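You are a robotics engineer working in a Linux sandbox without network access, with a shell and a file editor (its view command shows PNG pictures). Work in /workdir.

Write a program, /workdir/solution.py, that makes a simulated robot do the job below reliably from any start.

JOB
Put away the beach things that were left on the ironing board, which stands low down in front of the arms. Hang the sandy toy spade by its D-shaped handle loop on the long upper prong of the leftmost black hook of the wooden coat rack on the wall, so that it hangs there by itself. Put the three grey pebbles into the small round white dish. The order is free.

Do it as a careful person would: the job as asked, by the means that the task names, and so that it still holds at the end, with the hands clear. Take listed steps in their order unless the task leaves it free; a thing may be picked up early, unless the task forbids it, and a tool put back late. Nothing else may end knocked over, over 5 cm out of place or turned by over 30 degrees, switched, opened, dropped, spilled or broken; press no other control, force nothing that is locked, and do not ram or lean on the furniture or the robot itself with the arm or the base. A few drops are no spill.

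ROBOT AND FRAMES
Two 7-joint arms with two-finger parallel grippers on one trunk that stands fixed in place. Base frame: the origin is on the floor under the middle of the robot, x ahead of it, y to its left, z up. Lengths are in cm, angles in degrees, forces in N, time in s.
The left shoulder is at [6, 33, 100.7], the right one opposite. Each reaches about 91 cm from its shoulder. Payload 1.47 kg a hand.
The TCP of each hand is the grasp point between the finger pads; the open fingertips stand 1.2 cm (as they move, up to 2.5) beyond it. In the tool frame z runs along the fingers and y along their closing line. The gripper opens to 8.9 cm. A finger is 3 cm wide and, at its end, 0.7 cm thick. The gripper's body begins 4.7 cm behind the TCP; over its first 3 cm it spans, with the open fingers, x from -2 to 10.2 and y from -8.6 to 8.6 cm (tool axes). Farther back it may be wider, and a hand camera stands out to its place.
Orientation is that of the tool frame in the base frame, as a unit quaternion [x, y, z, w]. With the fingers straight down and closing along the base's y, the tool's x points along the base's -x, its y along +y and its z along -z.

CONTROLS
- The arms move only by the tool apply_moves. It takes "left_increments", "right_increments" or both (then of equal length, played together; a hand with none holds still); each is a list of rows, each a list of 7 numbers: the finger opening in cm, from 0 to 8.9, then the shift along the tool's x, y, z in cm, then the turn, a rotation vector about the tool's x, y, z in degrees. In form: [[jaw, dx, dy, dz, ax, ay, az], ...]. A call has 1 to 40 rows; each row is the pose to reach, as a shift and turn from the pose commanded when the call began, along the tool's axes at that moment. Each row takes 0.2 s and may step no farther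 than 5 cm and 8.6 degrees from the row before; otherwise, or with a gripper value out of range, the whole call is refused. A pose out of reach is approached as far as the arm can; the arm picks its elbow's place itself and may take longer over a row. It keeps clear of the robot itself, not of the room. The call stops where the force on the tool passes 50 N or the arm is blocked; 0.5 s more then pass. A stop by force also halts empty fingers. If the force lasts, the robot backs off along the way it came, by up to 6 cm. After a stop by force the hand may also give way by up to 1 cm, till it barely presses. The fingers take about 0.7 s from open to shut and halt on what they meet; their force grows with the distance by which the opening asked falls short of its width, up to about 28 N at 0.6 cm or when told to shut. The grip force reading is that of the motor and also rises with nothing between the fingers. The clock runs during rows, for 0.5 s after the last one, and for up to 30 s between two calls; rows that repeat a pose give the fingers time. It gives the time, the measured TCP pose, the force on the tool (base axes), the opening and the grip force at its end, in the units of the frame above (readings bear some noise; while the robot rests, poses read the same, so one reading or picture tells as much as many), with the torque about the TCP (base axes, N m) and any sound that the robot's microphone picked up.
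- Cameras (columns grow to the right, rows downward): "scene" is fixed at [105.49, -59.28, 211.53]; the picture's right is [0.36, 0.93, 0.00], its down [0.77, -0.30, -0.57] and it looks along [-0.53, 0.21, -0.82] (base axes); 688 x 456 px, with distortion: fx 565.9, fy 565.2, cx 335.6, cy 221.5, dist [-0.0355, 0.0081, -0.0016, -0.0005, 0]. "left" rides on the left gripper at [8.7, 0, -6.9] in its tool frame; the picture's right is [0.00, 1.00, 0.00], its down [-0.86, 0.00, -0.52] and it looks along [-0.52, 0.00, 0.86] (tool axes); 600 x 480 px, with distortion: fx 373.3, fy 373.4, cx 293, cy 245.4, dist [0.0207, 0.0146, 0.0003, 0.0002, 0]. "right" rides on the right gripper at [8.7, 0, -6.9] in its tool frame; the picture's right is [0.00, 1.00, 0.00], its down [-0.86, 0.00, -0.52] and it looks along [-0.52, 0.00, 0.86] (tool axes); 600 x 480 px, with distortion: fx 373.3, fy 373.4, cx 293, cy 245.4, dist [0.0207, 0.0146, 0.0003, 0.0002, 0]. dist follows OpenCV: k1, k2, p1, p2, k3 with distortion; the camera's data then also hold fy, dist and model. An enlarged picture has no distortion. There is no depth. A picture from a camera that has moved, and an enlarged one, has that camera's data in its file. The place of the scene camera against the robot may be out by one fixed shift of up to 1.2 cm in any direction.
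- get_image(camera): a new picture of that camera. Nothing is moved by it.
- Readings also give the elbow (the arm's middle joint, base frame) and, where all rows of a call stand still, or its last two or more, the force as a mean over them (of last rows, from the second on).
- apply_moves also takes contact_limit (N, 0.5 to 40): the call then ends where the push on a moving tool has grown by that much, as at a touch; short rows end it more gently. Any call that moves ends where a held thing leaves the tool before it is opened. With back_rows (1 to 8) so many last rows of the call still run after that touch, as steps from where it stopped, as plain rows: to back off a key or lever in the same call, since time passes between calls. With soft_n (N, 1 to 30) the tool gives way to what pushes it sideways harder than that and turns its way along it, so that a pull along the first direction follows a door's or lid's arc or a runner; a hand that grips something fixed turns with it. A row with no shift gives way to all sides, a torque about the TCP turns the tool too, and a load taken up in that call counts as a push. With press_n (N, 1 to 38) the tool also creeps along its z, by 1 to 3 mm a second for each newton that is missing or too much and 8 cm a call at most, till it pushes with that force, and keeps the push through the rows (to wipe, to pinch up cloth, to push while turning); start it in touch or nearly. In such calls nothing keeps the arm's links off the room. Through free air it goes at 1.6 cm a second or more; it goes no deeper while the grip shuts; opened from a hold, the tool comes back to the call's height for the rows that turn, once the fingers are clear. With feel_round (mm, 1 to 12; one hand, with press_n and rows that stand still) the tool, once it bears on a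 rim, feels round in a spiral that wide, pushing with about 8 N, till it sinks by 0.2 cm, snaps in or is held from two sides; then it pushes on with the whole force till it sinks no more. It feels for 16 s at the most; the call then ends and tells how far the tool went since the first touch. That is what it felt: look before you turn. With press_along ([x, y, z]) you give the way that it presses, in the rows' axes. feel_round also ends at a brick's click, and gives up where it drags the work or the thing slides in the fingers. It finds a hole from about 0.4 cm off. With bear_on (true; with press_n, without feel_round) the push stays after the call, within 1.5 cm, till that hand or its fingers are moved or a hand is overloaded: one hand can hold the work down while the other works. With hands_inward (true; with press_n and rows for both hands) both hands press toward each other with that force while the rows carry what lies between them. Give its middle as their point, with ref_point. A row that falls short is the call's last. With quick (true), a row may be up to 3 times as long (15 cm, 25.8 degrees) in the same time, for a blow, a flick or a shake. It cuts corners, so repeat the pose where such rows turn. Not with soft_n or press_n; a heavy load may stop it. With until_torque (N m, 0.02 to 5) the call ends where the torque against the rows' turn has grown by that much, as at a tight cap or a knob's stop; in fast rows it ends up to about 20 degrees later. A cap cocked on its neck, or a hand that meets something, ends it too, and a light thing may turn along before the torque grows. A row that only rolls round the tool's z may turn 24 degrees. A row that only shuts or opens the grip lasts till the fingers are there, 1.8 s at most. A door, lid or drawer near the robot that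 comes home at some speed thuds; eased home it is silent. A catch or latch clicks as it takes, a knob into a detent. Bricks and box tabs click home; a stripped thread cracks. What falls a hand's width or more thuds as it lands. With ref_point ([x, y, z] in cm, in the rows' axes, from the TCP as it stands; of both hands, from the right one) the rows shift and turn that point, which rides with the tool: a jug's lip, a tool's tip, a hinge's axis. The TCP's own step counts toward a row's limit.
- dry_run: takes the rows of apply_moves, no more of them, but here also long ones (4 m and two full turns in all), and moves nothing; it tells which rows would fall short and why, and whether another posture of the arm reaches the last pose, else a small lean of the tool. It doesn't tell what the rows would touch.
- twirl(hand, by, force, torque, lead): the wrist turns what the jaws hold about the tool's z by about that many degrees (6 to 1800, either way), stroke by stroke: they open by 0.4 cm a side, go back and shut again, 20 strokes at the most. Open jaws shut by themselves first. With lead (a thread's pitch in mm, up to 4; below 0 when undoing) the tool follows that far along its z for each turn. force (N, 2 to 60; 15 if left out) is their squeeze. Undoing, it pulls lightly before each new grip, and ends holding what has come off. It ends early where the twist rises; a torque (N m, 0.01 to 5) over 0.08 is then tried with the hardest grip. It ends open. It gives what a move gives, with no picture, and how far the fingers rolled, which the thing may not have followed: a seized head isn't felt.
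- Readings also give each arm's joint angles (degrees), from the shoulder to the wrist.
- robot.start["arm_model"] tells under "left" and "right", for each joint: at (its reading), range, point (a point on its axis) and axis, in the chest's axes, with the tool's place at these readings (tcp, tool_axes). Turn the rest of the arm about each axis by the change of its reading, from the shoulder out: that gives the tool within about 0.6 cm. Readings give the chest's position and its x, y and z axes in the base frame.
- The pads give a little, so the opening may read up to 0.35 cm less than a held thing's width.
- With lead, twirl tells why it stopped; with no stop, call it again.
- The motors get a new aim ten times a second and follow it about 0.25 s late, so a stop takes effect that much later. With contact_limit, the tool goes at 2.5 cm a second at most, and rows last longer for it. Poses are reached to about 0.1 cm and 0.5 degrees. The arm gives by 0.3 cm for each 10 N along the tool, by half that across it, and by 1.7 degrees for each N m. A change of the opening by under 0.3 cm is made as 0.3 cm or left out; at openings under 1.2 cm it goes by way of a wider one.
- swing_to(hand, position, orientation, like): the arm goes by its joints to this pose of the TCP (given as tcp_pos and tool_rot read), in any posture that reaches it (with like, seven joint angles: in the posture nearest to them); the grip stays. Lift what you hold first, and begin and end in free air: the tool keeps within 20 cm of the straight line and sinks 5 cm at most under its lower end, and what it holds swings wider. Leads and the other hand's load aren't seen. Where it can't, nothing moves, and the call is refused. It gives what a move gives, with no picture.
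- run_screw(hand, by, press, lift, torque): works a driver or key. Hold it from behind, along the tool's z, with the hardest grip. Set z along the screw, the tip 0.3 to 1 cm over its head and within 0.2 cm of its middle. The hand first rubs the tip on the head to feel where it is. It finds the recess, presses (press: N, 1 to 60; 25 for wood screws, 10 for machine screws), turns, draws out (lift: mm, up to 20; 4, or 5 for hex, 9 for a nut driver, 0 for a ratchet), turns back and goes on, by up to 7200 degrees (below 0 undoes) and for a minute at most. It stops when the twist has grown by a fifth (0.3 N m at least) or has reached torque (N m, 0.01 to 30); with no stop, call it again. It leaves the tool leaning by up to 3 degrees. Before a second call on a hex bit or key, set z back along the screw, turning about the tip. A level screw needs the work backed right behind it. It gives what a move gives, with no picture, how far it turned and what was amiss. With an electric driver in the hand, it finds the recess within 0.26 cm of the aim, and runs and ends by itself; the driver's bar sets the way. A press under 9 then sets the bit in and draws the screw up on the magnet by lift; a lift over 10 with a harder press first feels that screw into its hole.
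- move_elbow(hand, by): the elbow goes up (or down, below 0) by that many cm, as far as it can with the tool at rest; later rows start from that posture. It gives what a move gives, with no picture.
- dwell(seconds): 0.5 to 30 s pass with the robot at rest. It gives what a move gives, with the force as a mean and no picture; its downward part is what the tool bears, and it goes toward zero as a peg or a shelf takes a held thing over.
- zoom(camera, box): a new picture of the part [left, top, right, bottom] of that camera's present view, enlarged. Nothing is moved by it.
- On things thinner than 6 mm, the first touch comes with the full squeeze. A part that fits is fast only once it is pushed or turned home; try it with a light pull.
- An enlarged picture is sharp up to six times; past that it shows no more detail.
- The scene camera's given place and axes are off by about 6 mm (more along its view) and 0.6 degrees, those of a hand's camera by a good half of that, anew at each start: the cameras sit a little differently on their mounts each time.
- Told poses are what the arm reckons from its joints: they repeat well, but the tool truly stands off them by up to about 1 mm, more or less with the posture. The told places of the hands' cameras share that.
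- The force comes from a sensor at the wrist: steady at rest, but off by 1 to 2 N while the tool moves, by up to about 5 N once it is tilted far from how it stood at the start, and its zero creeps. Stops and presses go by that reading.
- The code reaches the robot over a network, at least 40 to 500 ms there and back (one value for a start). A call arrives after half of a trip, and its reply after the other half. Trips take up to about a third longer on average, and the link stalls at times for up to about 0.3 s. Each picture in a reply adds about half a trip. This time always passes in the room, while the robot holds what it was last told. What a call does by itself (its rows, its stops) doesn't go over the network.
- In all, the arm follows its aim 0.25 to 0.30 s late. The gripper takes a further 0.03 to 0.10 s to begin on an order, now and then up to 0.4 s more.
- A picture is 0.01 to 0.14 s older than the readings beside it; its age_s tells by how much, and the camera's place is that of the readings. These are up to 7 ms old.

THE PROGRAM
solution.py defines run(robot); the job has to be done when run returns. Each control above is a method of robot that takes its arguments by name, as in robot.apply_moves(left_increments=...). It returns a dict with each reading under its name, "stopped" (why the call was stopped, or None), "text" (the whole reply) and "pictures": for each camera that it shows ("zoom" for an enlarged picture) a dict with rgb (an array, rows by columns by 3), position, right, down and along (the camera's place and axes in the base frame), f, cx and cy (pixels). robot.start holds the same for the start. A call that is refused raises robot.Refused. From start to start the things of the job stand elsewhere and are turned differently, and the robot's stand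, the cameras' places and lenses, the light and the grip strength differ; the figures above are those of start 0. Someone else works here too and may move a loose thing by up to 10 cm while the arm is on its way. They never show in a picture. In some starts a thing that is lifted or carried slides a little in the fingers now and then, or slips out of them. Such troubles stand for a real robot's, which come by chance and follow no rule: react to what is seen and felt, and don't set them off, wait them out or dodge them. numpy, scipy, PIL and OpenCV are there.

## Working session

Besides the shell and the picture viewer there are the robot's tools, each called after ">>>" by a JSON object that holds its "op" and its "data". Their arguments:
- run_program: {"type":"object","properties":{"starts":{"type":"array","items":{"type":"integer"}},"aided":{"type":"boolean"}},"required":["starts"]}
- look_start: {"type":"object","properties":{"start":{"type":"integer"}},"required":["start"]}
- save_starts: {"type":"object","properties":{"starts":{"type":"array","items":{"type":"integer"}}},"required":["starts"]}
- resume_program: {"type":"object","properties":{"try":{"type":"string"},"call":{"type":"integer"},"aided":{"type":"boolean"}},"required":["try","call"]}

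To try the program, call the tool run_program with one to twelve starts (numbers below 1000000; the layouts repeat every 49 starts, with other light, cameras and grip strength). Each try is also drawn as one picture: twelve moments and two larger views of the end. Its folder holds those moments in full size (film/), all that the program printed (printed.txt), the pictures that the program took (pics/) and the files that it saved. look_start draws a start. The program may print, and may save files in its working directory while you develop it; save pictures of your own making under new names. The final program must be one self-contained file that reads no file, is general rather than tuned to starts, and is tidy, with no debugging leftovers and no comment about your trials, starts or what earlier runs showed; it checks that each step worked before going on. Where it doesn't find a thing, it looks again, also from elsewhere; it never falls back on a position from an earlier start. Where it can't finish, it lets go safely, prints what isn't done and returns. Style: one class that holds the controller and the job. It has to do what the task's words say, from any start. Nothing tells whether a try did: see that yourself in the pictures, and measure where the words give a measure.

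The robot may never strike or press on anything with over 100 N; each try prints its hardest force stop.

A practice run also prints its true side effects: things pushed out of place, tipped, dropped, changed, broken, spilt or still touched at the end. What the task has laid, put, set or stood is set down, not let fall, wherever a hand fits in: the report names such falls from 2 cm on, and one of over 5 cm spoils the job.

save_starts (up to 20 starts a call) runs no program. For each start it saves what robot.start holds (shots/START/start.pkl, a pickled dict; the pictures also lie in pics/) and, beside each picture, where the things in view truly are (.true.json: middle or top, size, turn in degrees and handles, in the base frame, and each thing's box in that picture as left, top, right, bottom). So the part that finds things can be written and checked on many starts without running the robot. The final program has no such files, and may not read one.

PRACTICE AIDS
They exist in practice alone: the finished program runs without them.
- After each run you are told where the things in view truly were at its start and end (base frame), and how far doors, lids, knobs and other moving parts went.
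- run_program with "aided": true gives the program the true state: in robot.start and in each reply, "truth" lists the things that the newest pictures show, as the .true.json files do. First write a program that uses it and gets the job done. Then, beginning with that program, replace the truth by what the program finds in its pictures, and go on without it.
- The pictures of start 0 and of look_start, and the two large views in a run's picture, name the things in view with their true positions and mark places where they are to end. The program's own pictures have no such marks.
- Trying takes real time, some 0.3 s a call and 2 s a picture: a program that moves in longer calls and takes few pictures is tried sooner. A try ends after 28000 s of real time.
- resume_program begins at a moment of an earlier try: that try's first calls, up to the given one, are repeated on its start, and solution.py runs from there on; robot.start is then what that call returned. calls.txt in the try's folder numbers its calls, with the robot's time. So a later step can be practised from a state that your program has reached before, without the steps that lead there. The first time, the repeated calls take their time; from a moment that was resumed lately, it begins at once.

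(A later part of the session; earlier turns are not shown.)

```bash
        """The mask of convex solids, widened by a border of so many pixels."""
        mask = np.zeros(view.light.shape, np.uint8)
        for corners in solids:
            hull = cv2.convexHull(self.project(view, corners).round().astype(np.int32))
            cv2.fillConvexPoly(mask, hull, 1)
        return cv2.dilate(mask, self.disc(border)) > 0

    @staticmethod
    def disc(radius):
        return cv2.getStructuringElement(cv2.MORPH_ELLIPSE, (2 * int(radius) + 1,) * 2)

    @staticmethod
    def blobs(mask):
        """The pixels (column, row) of each connected part of a mask, the largest first."""
        count, labels, stats, _ = cv2.connectedComponentsWithStats(mask.astype(np.uint8))
        order = [k for k in np.argsort(-stats[:, 4]) if k and stats[k, 4] >= 40]
        return [np.argwhere(labels == k)[:, ::-1] for k in order]

    def edge_score(self, view, outline, origins, frames, reach, image=None):
        """For each placing of the outline, how well (0 to 1) edges in the picture follow it."""
        if image is None:
            image = np.where(view.clear[..., None], view.colour, np.nan)
        to_base = np.swapaxes(frames, -1, -2)
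        points = origins[:, None] + outline[:, :3] @ to_base
        across = unit(np.cross(outline[:, 3:6] @ to_base, points - view.eye))
        inner, outer = (self.sample(view, image, points + across * (outline[:, 6:] + offset))
                        for offset in (-reach, reach))
        step = np.linalg.norm(inner - outer, axis=-1)
        return np.nan_to_num(step / (step + 0.25), nan=0.25).mean(axis=-1)

    def calibrate(self, view):
        """Find the camera's true place on its hand from the outline of the fingers."""
        half, tip = self.width(view.hand) / 2, fingertip(self.width(view.hand))
        outline = mirrored(np.vstack([
            stroke([-1.55, half, tip - 3.2], [-1.55, half, tip - 0.4], 0, 8),
            stroke([-1.2, half, tip], [1.2, half, tip], 0, 8),
            stroke([1.45, half + 0.1, tip - 0.1], [1.45, half + 0.6, tip - 0.1], 0, 6),
            stroke([1.55, half + 0.7, tip - 0.4], [1.55, half + 0.7, tip - 1.1], 0, 4)]))

        def score(mounts, fineness):
            return self.edge_score(view, outline, view.eye - mounts @ view.tool.T, view.tool,
                                   max(0.15 * fineness, 0.03), view.light[..., None])

        mount, quality = climb(score, CAMERA, 0.25, count=9)
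        if quality > 0.5:
            self.mount[view.hand] = mount
        return quality > 0.5

    # ---------------------------------------------------------------- the board

    def cover(self, view):
        """The mask of the board's cover: the largest cool-coloured patch without hard edges."""
        cool = view.warmth < np.percentile(view.warmth[view.clear], 25) + 0.07
        smooth = cv2.GaussianBlur(view.light, (0, 0), 1.2)
        even = cv2.morphologyEx(smooth, cv2.MORPH_GRADIENT, self.disc(2)) < 0.16
        patch = cv2.morphologyEx((cool & even & view.clear).astype(np.uint8), cv2.MORPH_OPEN, self.disc(5))
        mask = np.zeros_like(patch)
        for pixels in self.blobs(patch)[:1]:
            mask[pixels[:, 1], pixels[:, 0]] = 1
        return (cv2.dilate(mask, self.disc(4)) > 0) & cool & view.clear

    def board_height(self, first, second):
        """The height at which two views of the cover agree best, and their correlation there."""
        pixels = np.argwhere(self.cover(first))[::7, ::-1][None, :30000]
        grain = [np.where(view.clear, np.clip(view.light - cv2.GaussianBlur(view.light, (0, 0), 4),
                                              -0.05, 0.05), np.nan) for view in (first, second)]
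        own = grain[0][pixels[..., 1], pixels[..., 0]]

        def agreement(height):
            other = self.sample(second, grain[1], self.on_level(first, pixels, height))
            both = np.isfinite(other)
            return np.corrcoef(own[both], other[both])[0, 1] if both.sum() > 1000 else 0

        return max((agreement(height), height) for height in first.eye[2] - np.arange(25, 80, 0.2))[::-1]

    def outline_board(self, views):
        middle = np.mean([view.eye for view in views], axis=0)
        offsets = np.stack(np.meshgrid(np.arange(-60, 60, 0.4), np.arange(-90, 90, 0.4), [0]), axis=-1)
        grid = offsets[:, :, 0] + [middle[0], middle[1], self.top]
        seen = sum(self.sample(view, view.clear, grid) > 0.5 for view in views)
        covered = sum(self.sample(view, self.cover(view), grid) > 0.5 for view in views)
        cells = self.blobs(covered > 0.5 * seen)[0]
        points = grid[cells[:, 1], cells[:, 0], :2].astype(np.float32)
        hull = ConvexHull(cv2.approxPolyDP(cv2.convexHull(points), 0.3, True)[:, 0])
        self.corners, self.sides = hull.points, hull.equations

    def inset(self, points):
        """How far inside the board's edge the points lie."""
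        return -(points[..., :2] @ self.sides[:, :2].T + self.sides[:, 2]).max(axis=-1)

    def find_board(self):
        """Measure the board's height and outline from two views of each hand."""
        for ahead in (46, 34, 58):
            views, heights = [], []
            for hand in HANDS:
                eye = self.shoulder[hand] + [ahead, 0, 36] + 15 * self.inward[hand]
                views += [self.look_from(hand, eye + [shift, 0, 0], 0, 36) for shift in (10, 0)]
                self.calibrate(views[-1])
                heights.append(self.board_height(*views[-2:]))
            heights = [height for height, agreement in heights if agreement > 0.15]
            if heights:
                self.top = np.mean(heights)
                self.outline_board(views)
                self.notice(*views)
                return views
        raise RuntimeError("the ironing board wasn't found")

    def free_spot(self, hand, near):
        """A place on the board, clear of its edge and of all things, close to the given one."""
        low, high = self.corners.min(axis=0), self.corners.max(axis=0)
        spots = np.array(list(product(np.arange(low[0], high[0], 2), np.arange(low[1], high[1], 2), [self.top])))
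        room = self.inset(spots)
        for point, radius, _ in self.obstacles():
            room = np.minimum(room, apart(spots, point) - radius)
        for spot in spots[np.argsort(0.1 * apart(spots, near) - np.minimum(room, 8.5))]:
            if self.reaches(hand, spot + 12 * UP, attitude(bearing(spot - self.shoulder[hand]), 0)):
                return spot
        raise RuntimeError("no free place on the board is within reach")

    def feel_board(self, hand):
        """Refine the board's height by a light touch on a bare place."""
        self.make_room(hand)
        for ahead in (45, 52, 38):
            spot = self.free_spot(hand, self.shoulder[hand] + [ahead, 0, 0] + 15 * self.inward[hand])
            height = fingertip(5.0)
            self.move(hand, spot + (height + 8) * UP, attitude(bearing(spot - self.shoulder[hand]), 0), jaw=5.0)
            view = self.look(hand)
            self.calibrate(view)
            if not self.bare(view, spot, 4):
                self.notice(view)
                continue
            if self.move(hand, spot + (height + 1.5) * UP, pace=0.5, touch=4):
                touched = not self.move(hand, spot + (height - 2) * UP, pace=0.1, touch=3)
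                felt = self.pose(hand)[0][2] - height
                self.rise(hand, spot[2] + height + 8)
                if touched:
                    self.top = felt
                    return
            self.rise(hand, spot[2] + height + 8)
        raise RuntimeError("the board's top wasn't felt where it was seen")

    # ---------------------------------------------------------------- the things on the board

    def warm(self, view):
        """Masks of what differs from the cover, and of the part of the view that shows the board."""
        if not hasattr(view, "masks"):
            pixels = np.moveaxis(np.indices(view.light.shape)[::-1], 0, -1)
            board = (self.inset(self.on_level(view, pixels, self.top)) > 0) & view.clear
            cover = np.percentile(view.warmth[board], 40) if board.any() else np.inf
            view.masks = view.warmth > cover + 0.085, board
        return view.masks

    def ring(self, view, centres, radius):
        """For each centre, the share of a level circle round it that shows a thing; NaN if hidden."""
        image = np.where(view.clear, self.warm(view)[0], np.nan)
        values = self.sample(view, image, centres[:, None] + radius * level(np.arange(0, 360, 20.0)))
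        shown = np.isfinite(values).sum(axis=1)
        return np.where(shown >= 9, np.nansum(values, axis=1) / np.maximum(shown, 1), np.nan)

    def bare(self, view, point, radius):
        shares = [self.ring(view, point[None], part * radius)[0] for part in (0.3, 0.65, 1)]
        return bool(np.max(shares) < 0.2)

    def places(self, height, inset):
        """A grid of places at this height over the board, so far inside its edge."""
        low, high = self.corners.min(axis=0), self.corners.max(axis=0)
        axes = np.arange(low[0], high[0], 0.5), np.arange(low[1], high[1], 0.5), [self.top + height]
        points = np.stack(np.meshgrid(*axes), axis=-1).reshape(-1, 3)
        return points[self.inset(points) > inset]

    def find_dish(self, view):
        """The middle of the dish's foot, from the circle of its rim."""
        centres = self.places(DISH_HEIGHT, 2)
        centres = centres[self.ring(view, centres, DISH_RIM - 0.8) > 0.9]
        if not len(centres):
            return None
        round_ = np.arange(0, 360, 10.0)
        rim = np.vstack([np.c_[DISH_RIM * level(round_), side * level(round_ + 90), np.full(36, DISH_WALL)]
                         for side in (1, -1)])
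        pixel = (view.eye[2] - self.top) / view.focal[0]

        def score(places, fineness):
            return self.edge_score(view, rim, np.c_[places, np.full(len(places), centres[0, 2])],
                                   np.eye(3), max(0.3 * fineness, 1.2 * pixel))

        starts = centres[np.argsort(-score(centres[:, :2], 1))[:4], :2]
        place, quality = max((climb(score, start, 0.2, rounds=3) for start in starts), key=lambda fit: fit[1])
        return SimpleNamespace(point=np.r_[place, self.top], quality=quality) if quality > 0.42 else None

    @staticmethod
    def handle_outline():
        """The loop and the start of the shaft; x runs from the bar toward the blade."""
        return mirrored(np.vstack([
            stroke([0, 0.25, 0], [0, LOOP_HALF - 1, 0], TUBE, 5),
            stroke([1, LOOP_HALF, 0], [LOOP_SIDE - 0.4, LOOP_HALF, 0], TUBE, 4),
            stroke([LOOP_SIDE + 0.4, LOOP_HALF - 0.5, 0], [LOOP_END - 0.8, 1, 0], TUBE, 4),
            stroke([LOOP_END + 1, 0, 0], [LOOP_END + 6, 0, 0], TUBE, 4)]))

    @staticmethod
    def spade_frames(headings, slopes):
        """Axes of the spade with its loop toward the heading, raised by the slope."""
        angles = np.stack(np.broadcast_arrays(np.add(headings, 180), slopes), axis=-1)
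        return Rotation.from_euler("ZY", angles, degrees=True).as_matrix()

    def find_spade(self, view):
        """The middle of the bar and the heading of the loop, for a spade lying on the board."""
        holes = self.places(TUBE, 1)
        holes = holes[self.ring(view, holes, 0.5) < 0.5]
        share = self.ring(view, holes, 2.3) if len(holes) else holes[:, 0]
        holes = holes[np.argsort(-share)[:min(30, (share > 0.55).sum())]]
        if not len(holes):
            return None
        outline, pixel = self.handle_outline(), (view.eye[2] - self.top) / view.focal[0]

        def score(poses, fineness):
            bars = np.c_[poses[:, :2], np.full(len(poses), self.top + TUBE)] + 2 * level(poses[:, 2])
            return self.edge_score(view, outline, bars, self.spade_frames(poses[:, 2], 0),
                                   max(0.5 * fineness, 1.2 * pixel))

        poses = np.array([[*hole[:2], heading] for hole in holes for heading in range(-180, 180, 6)])
        pose, quality = climb(score, poses[np.argmax(score(poses, 1))], [0.3, 0.3, 3], rounds=4)
        bar = np.r_[pose[:2], self.top + TUBE] + 2 * level(pose[2])
        return SimpleNamespace(point=bar, heading=pose[2], quality=quality) if quality > 0.5 else None

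    def known_solids(self):
        """Convex solids that enclose the dish and the spade."""
        solids = []
        if self.dish:
            circle = level(np.arange(0, 360, 15.0))
            solids.append(self.dish.point + np.vstack([DISH_FOOT * circle,
                                                       (DISH_RIM + DISH_WALL) * circle + DISH_HEIGHT * UP]))
        if self.spade:
            frame, wide = self.spade_frames(self.spade.heading, 0), LOOP_HALF + TUBE
            plans = [[(-TUBE, wide), (LOOP_SIDE + 0.5, wide), (LOOP_END + TUBE, TUBE)],
                     [(LOOP_END, TUBE), (BLADE_START, TUBE)],
                     [(BLADE_START, BLADE_HALF), (BLADE_END - 3, BLADE_HALF), (BLADE_END, 0.5)]]
            solids += [self.spade.point + np.array([[x, side * y, z] for x, y in plan for side in (1, -1)
                                                    for z in (-0.4, 0.4)]) @ frame.T for plan in plans]
        return solids

    def find_pebbles(self, view):
        """The pebbles that show on the board, each with its middle and its outline."""
        warm, board = self.warm(view)
        per_cm = view.focal[0] / (view.eye[2] - self.top)
        mask = warm & board & ~self.shape(view, self.known_solids(), 0.45 * per_cm)
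        mask = cv2.morphologyEx(mask.astype(np.uint8), cv2.MORPH_OPEN, self.disc(0.6 * per_cm))
        inside = cv2.erode(view.clear.astype(np.uint8), self.disc(2), borderValue=0)
        found = []
        for pixels in self.blobs(mask):
            if not inside[pixels[:, 1], pixels[:, 0]].all():
                continue
            points = self.on_level(view, pixels, self.top + PEBBLE_HEIGHT / 2)[:, :2].astype(np.float32)
            count = max(1, int(cv2.contourArea(cv2.convexHull(points)) / PEBBLE_AREA + 0.2))
            if count > PEBBLES:
                continue
            labels = cv2.kmeans(points, count, None, (cv2.TERM_CRITERIA_MAX_ITER, 20, 0), 3,
                                cv2.KMEANS_PP_CENTERS)[1].ravel()
            for label in range(count):
                hull = cv2.convexHull(points[labels == label])
                middle, size, _ = cv2.minAreaRect(hull)
                if cv2.contourArea(hull) > 0.4 * PEBBLE_AREA and min(size) > 1.8 and max(size) < 6.2:
                    found.append(SimpleNamespace(point=np.r_[middle, self.top + PEBBLE_HEIGHT / 2],
                                                 outline=hull[:, 0], area=cv2.contourArea(hull)))
        return found

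    def notice(self, *views):
        """Bring what is known of the things on the board up to date with these views."""
        def best(finder):
            return max(filter(None, map(finder, views)), key=lambda thing: thing.quality, default=None)

        self.dish = best(self.find_dish) or self.dish
        if not self.hung:
            self.spade = best(self.find_spade) or self.spade
        for view in views:
            self.pebbles = [pebble for pebble in self.pebbles if not self.bare(view, pebble.point, 1)]
            for pebble in self.find_pebbles(view):
                same = [known for known in self.pebbles if apart(known.point, pebble.point) < 2.5]
                if not same:
                    self.pebbles.append(pebble)
                elif pebble.area > 0.8 * min(same[0].area, PEBBLE_AREA):
                    vars(same[0]).update(vars(pebble))

    def survey(self, enough):
        """Look the board over anew, from one place after another until enough() holds."""
        self.spade = self.dish = None
        near = self.corners[:, 0].min()
        middle = (self.corners[:, 1].min() + self.corners[:, 1].max()) / 2
        views = []
        for ahead, aside, tilt in ((10, 20, 36), (24, 32, 30), (18, 14, 24)):
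            for hand in HANDS:
                self.rise(hand, self.top + 10)
                if self.pose(hand)[0][2] < self.top + 25:
                    self.park(hand)
            for hand in HANDS:
                eye = np.array([near + ahead, np.clip(middle, -5, 5), self.top + 48]) - aside * self.inward[hand]
                views.append(self.look_from(hand, eye, 0, tilt))
            self.pebbles = []
            self.notice(*views)
            if enough():
                return True
        return False

    def obstacles(self, but=None):
        """Upright cylinders (middle, radius, height) that enclose the things on the board."""
        found = [(pebble.point, 2.2, PEBBLE_HEIGHT) for pebble in self.pebbles if pebble is not but]
        if self.dish:
            found.append((self.dish.point, DISH_RIM + DISH_WALL, DISH_HEIGHT))
        if self.spade and self.spade is not but:
            for along in np.arange(2, BLADE_END - 2, 2):
                radius = TUBE + 0.4 if LOOP_END < along < BLADE_START else BLADE_HALF + 0.3
                found.append((self.spade.point - along * level(self.spade.heading), radius, 2 * TUBE))
        return found

    @staticmethod
    def hand_points(opening):
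        """Points on the outside of the fingers and the body's underside, in the tool frame."""
        half, tip = opening / 2, fingertip(opening)
        points = np.array([*product((-1.55, 0, 1.55), (half, half + 0.7), tip - np.arange(0, 4, 0.65)),
                           *product((-0.75, 0.75), [half + 1.3], tip - np.arange(0.8, 4, 0.6)),
                           *product((-1.55, 1.55), [half + 2.2], [tip - 4.3]),
                           *product([-2], (0, 4.3, 8.6), [-4.7]), *product([-6], (0, 2), [-8])])
        return np.vstack([points, points * [1, -1, 1]])

    def clearance(self, point, tool, opening, but):
        """The gap that the hand, lowered to this pose, keeps from the other things."""
        points = point + self.hand_points(opening) @ tool.T
        gaps = [apart(points[points[:, 2] < self.top + height + 0.3], middle).min() - radius
                for middle, radius, height in self.obstacles(but)]
        return min(gaps, default=np.inf)

    def grasp_height(self, tilt, width):
        """The TCP's height at which the fingers, shut to this width, just clear the board."""
        angle = np.radians(tilt)
        return self.top + (fingertip(width) - 0.35) * np.cos(angle) + 1.2 * np.sin(angle) + 0.55

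    def grasp(self, hand, grip, least, most):
        """Lower the hand, shut it and lift; True if it then holds something of such a width."""
        self.move(hand, np.r_[grip.point[:2], self.pose(hand)[0][2]], grip.tool, jaw=grip.opening)
        self.move(hand, grip.point, grip.tool, pace=0.5, touch=4)
        if np.linalg.norm(self.pose(hand)[0] - grip.point) < 0.45:
            self.move(hand, jaw=0)
            if least < self.width(hand) < most:
                self.load = grip
                self.rise(hand, grip.point[2] + CARRY)
                if self.holds(hand):
                    return True
        self.release(hand, grip.opening)
        return False

    def release(self, hand, opening):
        self.move(hand, jaw=opening)
        self.load = None
        self.rise(hand, max(self.pose(hand)[0][2], self.top + 9.5))

    # ---------------------------------------------------------------- the spade

    def hook_tips(self, view):
        """For each upright black shape on wood: the ray to its tip, and the angle that it spans."""
        ground = cv2.morphologyEx(view.light, cv2.MORPH_CLOSE, np.ones((1, 61), np.uint8))
        dark = (ground - view.light > 0.5) & view.clear
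        dark = cv2.morphologyEx(dark.astype(np.uint8), cv2.MORPH_CLOSE, self.disc(2))
        tips = []
        for pixels in self.blobs(dark):
            low, high = pixels.min(axis=0), pixels.max(axis=0)
            tall = high[1] - low[1]
            if tall > max(25, 0.7 * (high[0] - low[0])) and low[1] > 2:
                knob = pixels[pixels[:, 1] <= low[1] + tall * 2 * PRONG_KNOB / HOOK_HEIGHT]
                tips.append((self.rays(view, knob.mean(axis=0)), tall / view.focal[1]))
        return tips

    def locate_hooks(self, first, second):
        """The knobs on the upper prongs of the hooks that show in both views."""
        knobs = []
        for (ray1, span1), (ray2, span2) in product(self.hook_tips(first), self.hook_tips(second)):
            far1, far2 = np.linalg.lstsq(np.c_[ray1, -ray2], second.eye - first.eye, rcond=None)[0]
            one, other = first.eye + far1 * ray1, second.eye + far2 * ray2
            sizes = np.array([span1 * far1 * ray1 @ first.axes[2], span2 * far2 * ray2 @ second.axes[2]])
            if np.linalg.norm(one - other) < 0.6 and np.all(abs(sizes / HOOK_HEIGHT - 1) < 0.25):
                knobs.append((one + other) / 2)
        return np.array(knobs).reshape(-1, 3)

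    def view_hooks(self, hand, eye, heading, aside, toe_in):
        views = [self.look_from(hand, eye + side * (aside * level(heading + 90.0) - 2.5 * UP),
                                heading - side * toe_in, 110) for side in (-1, 1)]
        return self.locate_hooks(*views), views[-1]

    def find_hook(self):
        """Find the row of hooks on the wall, and the knob of the leftmost one from close by."""
        ways = (("right", -90), ("right", -45), ("left", 90), ("left", 45), ("right", 0))
        for height, (hand, heading) in product((59, 45), ways):
            self.make_room(hand)
            eye = self.shoulder[hand] + [26, 0, height] + 13 * self.inward[hand]
            for _ in range(3):
                knobs, view = self.view_hooks(hand, eye, heading, 8, 0)
                row = max((knobs[abs(knobs[:, 2] - knob[2]) < 0.8] for knob in knobs), key=len, default=[])
                if len(row) < 2:
                    break
                row = row[np.argsort(-row @ level(heading + 90.0))]
                spacing = (row[0] - row[-1]) / (len(row) - 1)
                # It is the leftmost only if the place of a further one showed in the pictures.
                if np.isnan(self.sample(view, view.light, row[:1] + 1.15 * spacing)).any():
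                    eye = eye + 8 * unit(spacing)
                    continue
                facing = bearing(spacing) - 90
                knobs, _ = self.view_hooks(hand, row[0] - 27 * level(facing) - 2 * UP, facing, 7, 12)
                for knob in knobs[np.linalg.norm(knobs - row[0], axis=1) < 3]:
                    self.hook = SimpleNamespace(hand=hand, knob=knob, facing=facing)
                    return
                eye = eye - 3 * UP
            self.park(hand)
        raise RuntimeError("the coat rack's leftmost hook wasn't found")

    def plan_spade_grip(self, hand):
        """A grip on the shaft from which the hand's camera sees the whole loop."""
        heading = self.spade.heading
        for tilt, along, opening in product((30, 20, 38), (10, 10.8, 9.3), (4.8, 3.2)):
            tool = attitude(heading, tilt)
            point = np.r_[(self.spade.point - along * level(heading))[:2], self.grasp_height(tilt, 2 * TUBE)]
            if (abs(wrap(heading - bearing(point - self.shoulder[hand]))) < 165
                    and self.reaches(hand, point + 10 * UP, tool)
                    and self.clearance(point, tool, opening, self.spade) > 0.4):
                pinch = self.spade.point - (along + 0.3) * level(heading)
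                return SimpleNamespace(point=point, tool=tool, opening=opening, inside=tool.T @ (pinch - point),
                                       fit=np.array([along + 0.3, 0, tilt]))
        raise RuntimeError("the spade's shaft can't be gripped where it lies")

    def pick_spade(self, hand):
        self.make_room(hand)
        for _ in range(3):
            grip, expected = self.plan_spade_grip(hand), self.spade
            self.move(hand, grip.point + 10 * UP, grip.tool, jaw=grip.opening)
            self.notice(self.look(hand))
            if self.spade is expected:
                return False
            if apart(self.spade.point, expected.point) < 2 and abs(wrap(self.spade.heading - expected.heading)) < 10:
                return self.grasp(hand, self.plan_spade_grip(hand), 1.0, 2.3)
        return False

    def held_spade(self, fits):
        """Bar and axes of the spade in the tool frame, for rows of (length, yaw, pitch) in the grip."""
        frames = self.spade_frames(fits[..., 1], fits[..., 2])
        return self.load.inside - fits[..., :1] * frames[..., 0], frames

    def check_grip(self, hand):
        """Measure anew how the spade sits in the fingers; gives the view, or None if it doesn't show."""
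        view, outline = self.look(hand), self.handle_outline()

        def score(fits, fineness):
            bars, frames = self.held_spade(fits)
            return self.edge_score(view, outline, view.tcp + bars @ view.tool.T, view.tool @ frames,
                                   max(0.2 * fineness, 0.05))

        fit, quality = climb(score, self.load.fit, [0.3, 1.2, 3], count=9, rounds=4)
        if not self.holds(hand) or quality < 0.36:
            return None
        self.load.fit = fit
        return view

    def bring_bar(self, hand, offset, lean, **how):
        """Take the loop's bar to this offset from the knob, the spade leaning so far toward the wall."""
        _, yaw, pitch = self.load.fit
        tool = attitude(self.hook.facing, 90 - lean + pitch)
        return self.move(hand, self.hook.knob + offset - tool @ self.held_spade(self.load.fit)[0], tool, **how)

    def prong_in_front(self, view, bar, frame):
        """Whether a black prong passes in front of the loop's bar."""
        light = self.sample(view, view.light, bar + np.linspace(-2.6, 2.6, 53)[:, None] * frame[:, 1])
        return bool(np.percentile(light, 70) - np.sort(light[6:-6])[3] > 0.6)

    def thread_loop(self, hand):
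        """Pass the loop over the prong and lower it on; if that fails, back away and give False."""
        out, slope = -level(self.hook.facing), np.radians(PRONG_SLOPE)
        along = np.cos(slope) * out + np.sin(slope) * UP
        above = np.cos(slope) * UP - np.sin(slope) * out
        front, mouth = 12 * out, 1.9 * above + 3 * along
        if not (self.bring_bar(hand, front, 30) and self.check_grip(hand)):
            return False
        if self.bring_bar(hand, mouth, 30, pace=0.5, touch=5) and self.check_grip(hand):
            self.bring_bar(hand, mouth, 30, pace=0.5, touch=5)
            self.bring_bar(hand, 1.9 * above - 2 * along, 30, pace=0.3, touch=3)
            view = self.check_grip(hand)
            bar, frame = self.held_spade(self.load.fit)
            if view and self.prong_in_front(view, view.tcp + view.tool @ bar, view.tool @ frame):
                self.bring_bar(hand, 1.7 * above - 2.4 * along, 22, pace=0.3, touch=3)
                self.bring_bar(hand, 0.7 * above - 2.4 * along, 22, pace=0.1, touch=2)
                return self.holds(hand)
            self.bring_bar(hand, mouth, 30, pace=0.5)
        self.bring_bar(hand, front, 30, pace=1.5)
        return False

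    def spade_hangs(self, view):
        """Whether the view shows the spade's loop on the prong."""
        outline, out = self.handle_outline(), -level(self.hook.facing)
        basis = np.array([out, np.cross(UP, out), UP])

        def placed(poses):
            frames = self.spade_frames(self.hook.facing, 90 - poses[..., 3])
            return self.hook.knob + poses[..., :3] @ basis, frames

        def score(poses, fineness):
            return self.edge_score(view, outline, *placed(poses), max(0.4 * fineness, 0.09))

        pose, quality = climb(score, [-3.3, 0, -1.7, 15], [0.6, 0.5, 0.5, 8], rounds=4)
        return quality > 0.36 and self.prong_in_front(view, *placed(pose))

    def leave_spade(self, hand):
        """Let go of the hung spade, draw back and see that it stays."""
        out = -level(self.hook.facing)
        self.move(hand, jaw=2.4)
        self.move(hand, jaw=7.0)
        self.load = None
        self.move(hand, self.pose(hand)[0] + 15 * out + 3 * UP, pace=1.5)
        self.hung = self.spade_hangs(self.look(hand))
        self.move(hand, self.pose(hand)[0] + 10 * out)
        self.hung = self.hung or self.spade_hangs(self.look(hand))

    def hang_spade(self):
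        hand = None
        for attempt in range(5):
            if not self.hook:
                self.find_hook()
                hand = self.hook.hand
                self.move(hand, self.pose(hand)[0] - 5 * level(self.hook.facing))
            if (attempt or not self.spade) and not self.survey(lambda: self.spade):
                raise RuntimeError("the spade wasn't found on the board")
            hand = self.hook.hand
            if not self.pick_spade(hand):
                continue
            if self.thread_loop(hand):
                self.leave_spade(hand)
            elif self.holds(hand):
                self.put_back(hand)
                self.hook = None
            self.park(hand)
            if self.hung:
                self.spade = None
                return
        raise RuntimeError("the spade couldn't be hung")

    def put_back(self, hand):
        """Set what the hand holds down again where it was taken from."""
        grip = self.load
        self.move(hand, grip.point + CARRY * UP, grip.tool)
        self.move(hand, grip.point - 0.5 * UP, grip.tool, pace=0.2, touch=3)
        self.release(hand, grip.opening)

    # ---------------------------------------------------------------- the pebbles

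    def least_tilt(self, hand, point, heading, most):
        """The least tilt with which the hand works at this place and a little above it."""
        for tilt in range(0, most + 1, 3):
            if self.reaches(hand, np.r_[point[:2], self.top + 9], attitude(heading, tilt)):
                return tilt
        return None

    def dish_tilt(self, hand):
        """The least tilt with which the hand reaches into the dish, or None."""
        heading = bearing(self.dish.point - self.shoulder[hand])
        return self.least_tilt(hand, self.dish.point + level(heading), heading, 39)

    def plan_pebble_grip(self, pebble, hands=HANDS):
        """The best grip: across the narrow side, upright, clear, by a hand that serves the dish."""
        plans = []
        for hand in hands:
            outward, at_dish = bearing(pebble.point - self.shoulder[hand]), self.dish_tilt(hand)
            for heading in outward + np.arange(-100, 101, 5):
                least = self.least_tilt(hand, pebble.point, heading, 51)
                if least is None:
                    continue
                tilt = max(least, min(at_dish or 0, 30) - 12)
                tool, ahead, aside = attitude(heading, tilt), level(heading), level(heading + 90)
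                across, along = pebble.outline @ aside[:2], pebble.outline @ ahead[:2]
                middle = (aside * (across.max() + across.min()) + ahead * (along.max() + along.min())) / 2
                width = np.ptp(across)
                if not self.reaches(hand, middle + (self.top + 8) * UP, tool):
                    continue
                point = middle - ahead * min(0.4, 0.03 * tilt) + self.grasp_height(tilt, width) * UP
                gap, opening = max((min(self.clearance(point, tool, width + spare, pebble), 0.6), width + spare)
                                   for spare in (2.2, 1.2))
                detour = 4 if at_dish is None or tilt > at_dish + 25 else (at_dish / 22) ** 2
                cost = (4 * width + (tilt / 22) ** 2 + ((heading - outward) / 150) ** 2 + detour
                        + 15 * (0.6 - gap))
                inside = tool.T @ (middle + pebble.point[2] * UP - point)
                plans.append(SimpleNamespace(cost=cost, hand=hand, heading=heading, tilt=tilt, point=point,
                                             tool=tool, opening=opening, inside=inside))
        return min(plans, key=lambda plan: plan.cost, default=None)

    def pick_pebble(self, pebble, grip):
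        """Take a close look at the pebble, follow it if it has moved, and lift it."""
        hand = grip.hand
        self.make_room(hand)
        self.move(hand, grip.point + 6.5 * UP, grip.tool, jaw=grip.opening)
        self.notice(self.look(hand))
        if not any(known is pebble for known in self.pebbles):
            return False
        grip = self.plan_pebble_grip(pebble, [hand])
        self.pebbles = [known for known in self.pebbles if known is not pebble]
        return grip is not None and self.grasp(hand, grip, 1.5, 5.2)

    def carry(self, hand, point, tool, height=CARRY, **how):
        """Take the held pebble over this place, its underside so high above the board."""
        middle = np.r_[point[:2], self.top + height + PEBBLE_HEIGHT / 2]
        return self.move(hand, middle - tool @ self.load.inside, tool, **how)

    def underside(self, hand):
        tcp, tool = self.pose(hand)
        return (tcp + tool @ self.load.inside)[2] - PEBBLE_HEIGHT / 2 - self.top

    def set_aside(self, hand):
        """Set the held pebble on a bare place that both hands reach well."""
        between = np.mean([self.shoulder[side] for side in HANDS], axis=0) + [42, 0, 0]
        for _ in range(3):
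            spot = self.free_spot(hand, between)
            heading = bearing(spot - self.shoulder[hand])
            tool = attitude(heading, self.load.tilt)
            if not self.carry(hand, spot - 4 * level(heading), tool):
                break
            view = self.look(hand)
            self.notice(view)
            if self.bare(view, spot + level(heading), 3):
                self.carry(hand, spot, tool)
                self.carry(hand, spot, tool, -0.6, pace=0.2, touch=2.5)
                return self.release(hand, self.load.opening)
        if self.holds(hand):
            self.put_back(hand)

    def plan_set_down(self, hand):
        """The tool's attitude at the dish and the pebble's offset from its middle.

        The pebbles go in turn to the far and the near wall, so that the heap stays low.
        """
        if self.dish_tilt(hand) is None or self.width(hand) > 3.9:
            return None
        axis = bearing(self.dish.point - np.mean([self.shoulder[side] for side in HANDS], axis=0))
        plans = []
        for heading in axis + np.arange(-60, 61, 5):
            least = self.least_tilt(hand, self.dish.point + level(heading), heading, 39)
            if least is not None:
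                tilt = max(least, self.load.tilt - 12)
                plans.append((((heading - axis) / 30) ** 2 + (tilt / 15) ** 2, heading, tilt))
        if not plans or min(plans)[2] > 39:
            return None
        _, heading, tilt = min(plans)
        tool, side = attitude(heading, tilt), -1 if self.in_dish == 1 else 1
        points = (self.hand_points(self.width(hand)) - self.load.inside) @ tool.T
        lowest = DISH_FLOOR + PEBBLE_HEIGHT * (0.5 if self.in_dish == 0 else 1.2)
        points = points[points[:, 2] + lowest < DISH_HEIGHT]
        for offset in np.arange(1.3, -0.1, -0.1)[:, None] * side * level(heading):
            if apart(points, -offset).max() < DISH_RIM - DISH_WALL - 0.3:
                break
        return heading, tool, offset

    def sight_dish(self, hand):
        """Carry the pebble up to the dish and measure where that stands; gives the set-down's plan."""
        farther = False
        for _ in range(5):
            plan, expected = self.plan_set_down(hand), self.dish
            if plan is None:
                return None
            back, height = (10, CARRY + 9) if farther else (4.5, CARRY)
            if not self.carry(hand, expected.point - back * level(plan[0]), plan[1], height):
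                return None
            self.notice(self.look(hand))
            found = self.dish is not expected
            if found and not farther and apart(self.dish.point, expected.point) < 2:
                return self.plan_set_down(hand)
            if farther and not found:
                return None
            farther = not found
        return None

    def set_in_dish(self, hand):
        """Lower the held pebble into the dish till it touches, and let go; True if that was done."""
        limit = (DISH_FLOOR + 0.9, DISH_FLOOR + 2.4, DISH_HEIGHT - 0.4)[min(self.in_dish, 2)]
        for share, slack in ((1, 0), (0.6, 0.3), (-0.6, 0.3), (0.3, 1.0)):
            plan = self.sight_dish(hand)
            if plan is None:
                return False
            _, tool, offset = plan
            place = self.dish.point + share * offset
            if not self.carry(hand, place, tool, pace=1.5):
                return False
            touched = not self.carry(hand, place, tool, DISH_FLOOR - 0.35, pace=0.15, touch=2.5)
            if not self.holds(hand) or (touched and self.underside(hand) < limit + slack):
                self.release(hand, max(self.width(hand), 3.0) + 0.6)
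                return True
            self.carry(hand, place, tool, pace=1.0)
        return False

    def gather_pebbles(self):
        for _ in range(4 * PEBBLES + 2):
            self.survey(lambda: self.dish and len(self.pebbles) + self.in_dish >= PEBBLES)
            if not self.dish:
                raise RuntimeError("the dish wasn't found")
            self.in_dish = min(self.in_dish, max(0, PEBBLES - len(self.pebbles)))
            if not self.pebbles:
                break
            choices = [(pebble, self.plan_pebble_grip(pebble)) for pebble in self.pebbles]
            choices = [choice for choice in choices if choice[1]]
            if not choices or all(self.dish_tilt(hand) is None for hand in HANDS):
                raise RuntimeError("the dish or a pebble is out of reach")
            pebble, grip = min(choices, key=lambda choice: choice[1].cost)
            if not self.pick_pebble(pebble, grip):
                continue
            if self.set_in_dish(grip.hand):
                self.in_dish += 1
            elif self.holds(grip.hand):
                self.set_aside(grip.hand)
        if self.in_dish < PEBBLES:
            raise RuntimeError(f"only {self.in_dish} of the {PEBBLES} pebbles are known to be in the dish")

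    # ---------------------------------------------------------------- the job

    def prepare(self):
        for hand in HANDS:
            self.mend_posture(hand)
        self.find_board()
        self.feel_board("right")

    def attempt(self, step):
        """Run a step; if it fails, set down what is held and give the reason."""
        try:
            step()
            return None
        except (RuntimeError, self.robot.Refused) as trouble:
            for hand in filter(self.holds, HANDS):
                self.put_back(hand)
            return str(trouble)

    def run(self):
        troubles = {"Nothing is done": self.attempt(self.prepare)}
        if not any(troubles.values()):
            steps = {"The spade isn't hung": self.hang_spade, "Not all pebbles are put away": self.gather_pebbles}
            troubles = {name: self.attempt(step) for name, step in steps.items()}
            # One kind of thing may have been in the way of the other.
            troubles = {name: self.attempt(steps[name]) for name in steps if troubles[name]}
        for hand in HANDS:
            self.attempt(lambda: self.park(hand))
        lines = [f"{name}: {trouble}." for name, trouble in troubles.items() if trouble]
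        print("\n".join(lines) or "The spade hangs on the leftmost hook and the pebbles are in the dish.")


def run(robot):
    BeachThings(robot).run()
E
cat > tmp/off.py <<'E'
import sys,importlib
sys.path.insert(0,'/workdir/tmp')
from data import *
import cv2,core,time
from core import *
from mont import mont
S0=pickle.load(open('/workdir/shots/0/start.pkl','rb'))
class Fake:
    start=S0
    def get_image(s,camera):
        m=s.m;p,R=m['pose']
        return {'pictures':{camera:m['pic']},camera+'_tcp_pos':p,camera+'_tool_rot':Rotation.from_matrix(R).as_quat(),camera+'_width':m['w']}
def new():
    f=Fake();return BeachThings(f)
def see(J,m):
    J.robot.m=m;v=J.look(m['hand']);v.rgb=m['pic']['rgb'];return v
def truth(m,name): return [t for t in m['truth'] if name in t['name']]
E
cat > tmp/t2.py <<'E'
from off import *
ims=[]
for s in STARTS:
    R=run_(f'/workdir/runs/011_start{s}');J=new()
    for k in(2,3):J.calibrate(see(J,R[k]))
    V=[see(J,R[k]) for k in(0,1)];J.top=87.9;t=time.time()
    J.outline_board(V);t1=time.time();J.notice(*V);t2=time.time()
    T={(t['name'],t['size'][0]):t for k in(0,1) for t in R[k]['truth'] if 'size' in t and 'centre' in t}
    e=lambda p,n:min((np.round(p[:2]-t['centre'][:2],2) for k,t in T.items() if n in k[0]),key=np.linalg.norm)
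    print(s,J.corners.min(0),J.corners.max(0),'dish',J.dish and (e(J.dish.point,'ramekin'),round(J.dish.quality,2)),'spade',J.spade and (e(J.spade.point-16.3*level(J.spade.heading),'spade'),round(J.spade.heading,1),round(J.spade.quality,2)),[(e(p.point,'pebble'),round(p.area,1)) for p in J.pebbles],'%.1f %.1f'%(t1-t,t2-t1))
    for v in V:
        i=v.rgb[:,:,::-1].copy();w,b=J.warm(v)
        for m,c in((J.cover(v),(255,0,0)),(w&b,(0,0,255)),(b,(0,255,0))):
            cv2.drawContours(i,cv2.findContours(m.astype(np.uint8),cv2.RETR_LIST,cv2.CHAIN_APPROX_NONE)[0],-1,c,1)
        ims.append(cv2.resize(i,None,fx=.66,fy=.66,interpolation=cv2.INTER_AREA))
cv2.imwrite('/workdir/tmp/a.png',mont(ims,5))
E
cd tmp; sed -i 's/^def run(d)/def run_(d)/' data.py; python3 t2.py 2>&1 | sed 's/array//g; s/np.float[0-9]*//g'
```

```text
4 [ 51.66 -58.43] [88.86 52.37] dish (([ 0.41, -0.03]), (0.62)) spade (([0.53, 0.22]), (-89.6), (0.78)) [(([-0.04, -0.28]), 8.4), (([ 0.2 , -0.34]), 8.5), (([0.31, 0.02]), 6.9)] 0.1 0.5
14 [ 41.7  -58.28] [78.5  36.92] dish (([ 0.4 , -0.43]), (0.66)) spade (([ 0.25, -0.01]), (-89.6), (0.78)) [(([ 0.08, -0.22]), 9.2), (([ 0.11, -0.17]), 7.8), (([ 0.24, -0.14]), 8.1)] 0.1 0.4
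8 [ 51.55 -59.03] [88.35 46.97] dish (([-0.1 , -0.08]), (0.6)) spade (([ 0.03, -0.04]), (-89.6), (0.77)) [(([0.15, 0.  ]), 7.8), (([-0.03,  0.03]), 7.3), (([-0.54, -0.01]), 6.0)] 0.1 0.6
19 [ 51.19 -58.68] [88.39 52.12] dish (([-0.16, -0.23]), (0.61)) spade (([-0.12, -0.03]), (-90.0), (0.77)) [(([ 0.05, -0.16]), 8.5), (([ 0.09, -0.09]), 7.5), (([-0.26, -0.23]), 6.3)] 0.1 0.6
36 [ 41.53 -58.57] [78.33 47.03] dish (([ 0.18, -0.32]), (0.6)) spade (([-0.04, -0.08]), (-90.0), (0.76)) [(([-0.06, -0.2 ]), 8.7), (([-0.38, -0.21]), 6.6), (([ 0.34, -0.1 ]), 6.4)] 0.1 0.7
6 [ 36.79 -57.41] [73.19 41.39] dish (([ 0.19, -0.06]), (0.66)) spade (([-0.17, -0.04]), (-89.2), (0.79)) [(([-0.22, -0.06]), 8.7), (([-0.14, -0.41]), 7.4), (([-0.11, -0.06]), 8.8)] 0.1 0.5
1 [ 41.36 -58.03] [78.56 51.97] dish (([ 0.06, -0.03]), (0.61)) spade (([ 0.01, -0.01]), (-90.0), (0.77)) [(([ 0.16, -0.03]), 8.7), (([ 0.2 , -0.18]), 8.5), (([-0.05,  0.11]), 8.7)] 0.1 0.6
17 [ 36.59 -57.9 ] [73.39 32.1 ] dish (([ 0.14, -0.65]), (0.61)) spade (([-0.14, -0.05]), (-90.0), (0.63)) [(([ 0.03, -0.12]), 7.3), (([-0.1 , -0.43]), 7.9), (([-0.44, -0.27]), 7.8)] 0.1 0.5
39 [ 46.25 -58.62] [83.45 51.78] dish (([ 0.1 , -0.27]), (0.65)) spade (([-0.27,  0.07]), (-89.6), (0.77)) [(([-0.18, -0.05]), 8.0), (([-0.18,  0.09]), 7.4), (([-0.11,  0.01]), 7.9)] 0.1 0.6
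45 [ 41.28 -58.64] [78.08 46.96] dish (([ 0.13, -0.19]), (0.63)) spade (([-0.03,  0.23]), (-90.0), (0.77)) [(([-0.12, -0.05]), 8.5), (([0.08, 0.28]), 7.0), (([-0.11, -0.06]), 8.1)] 0.1 0.7
```

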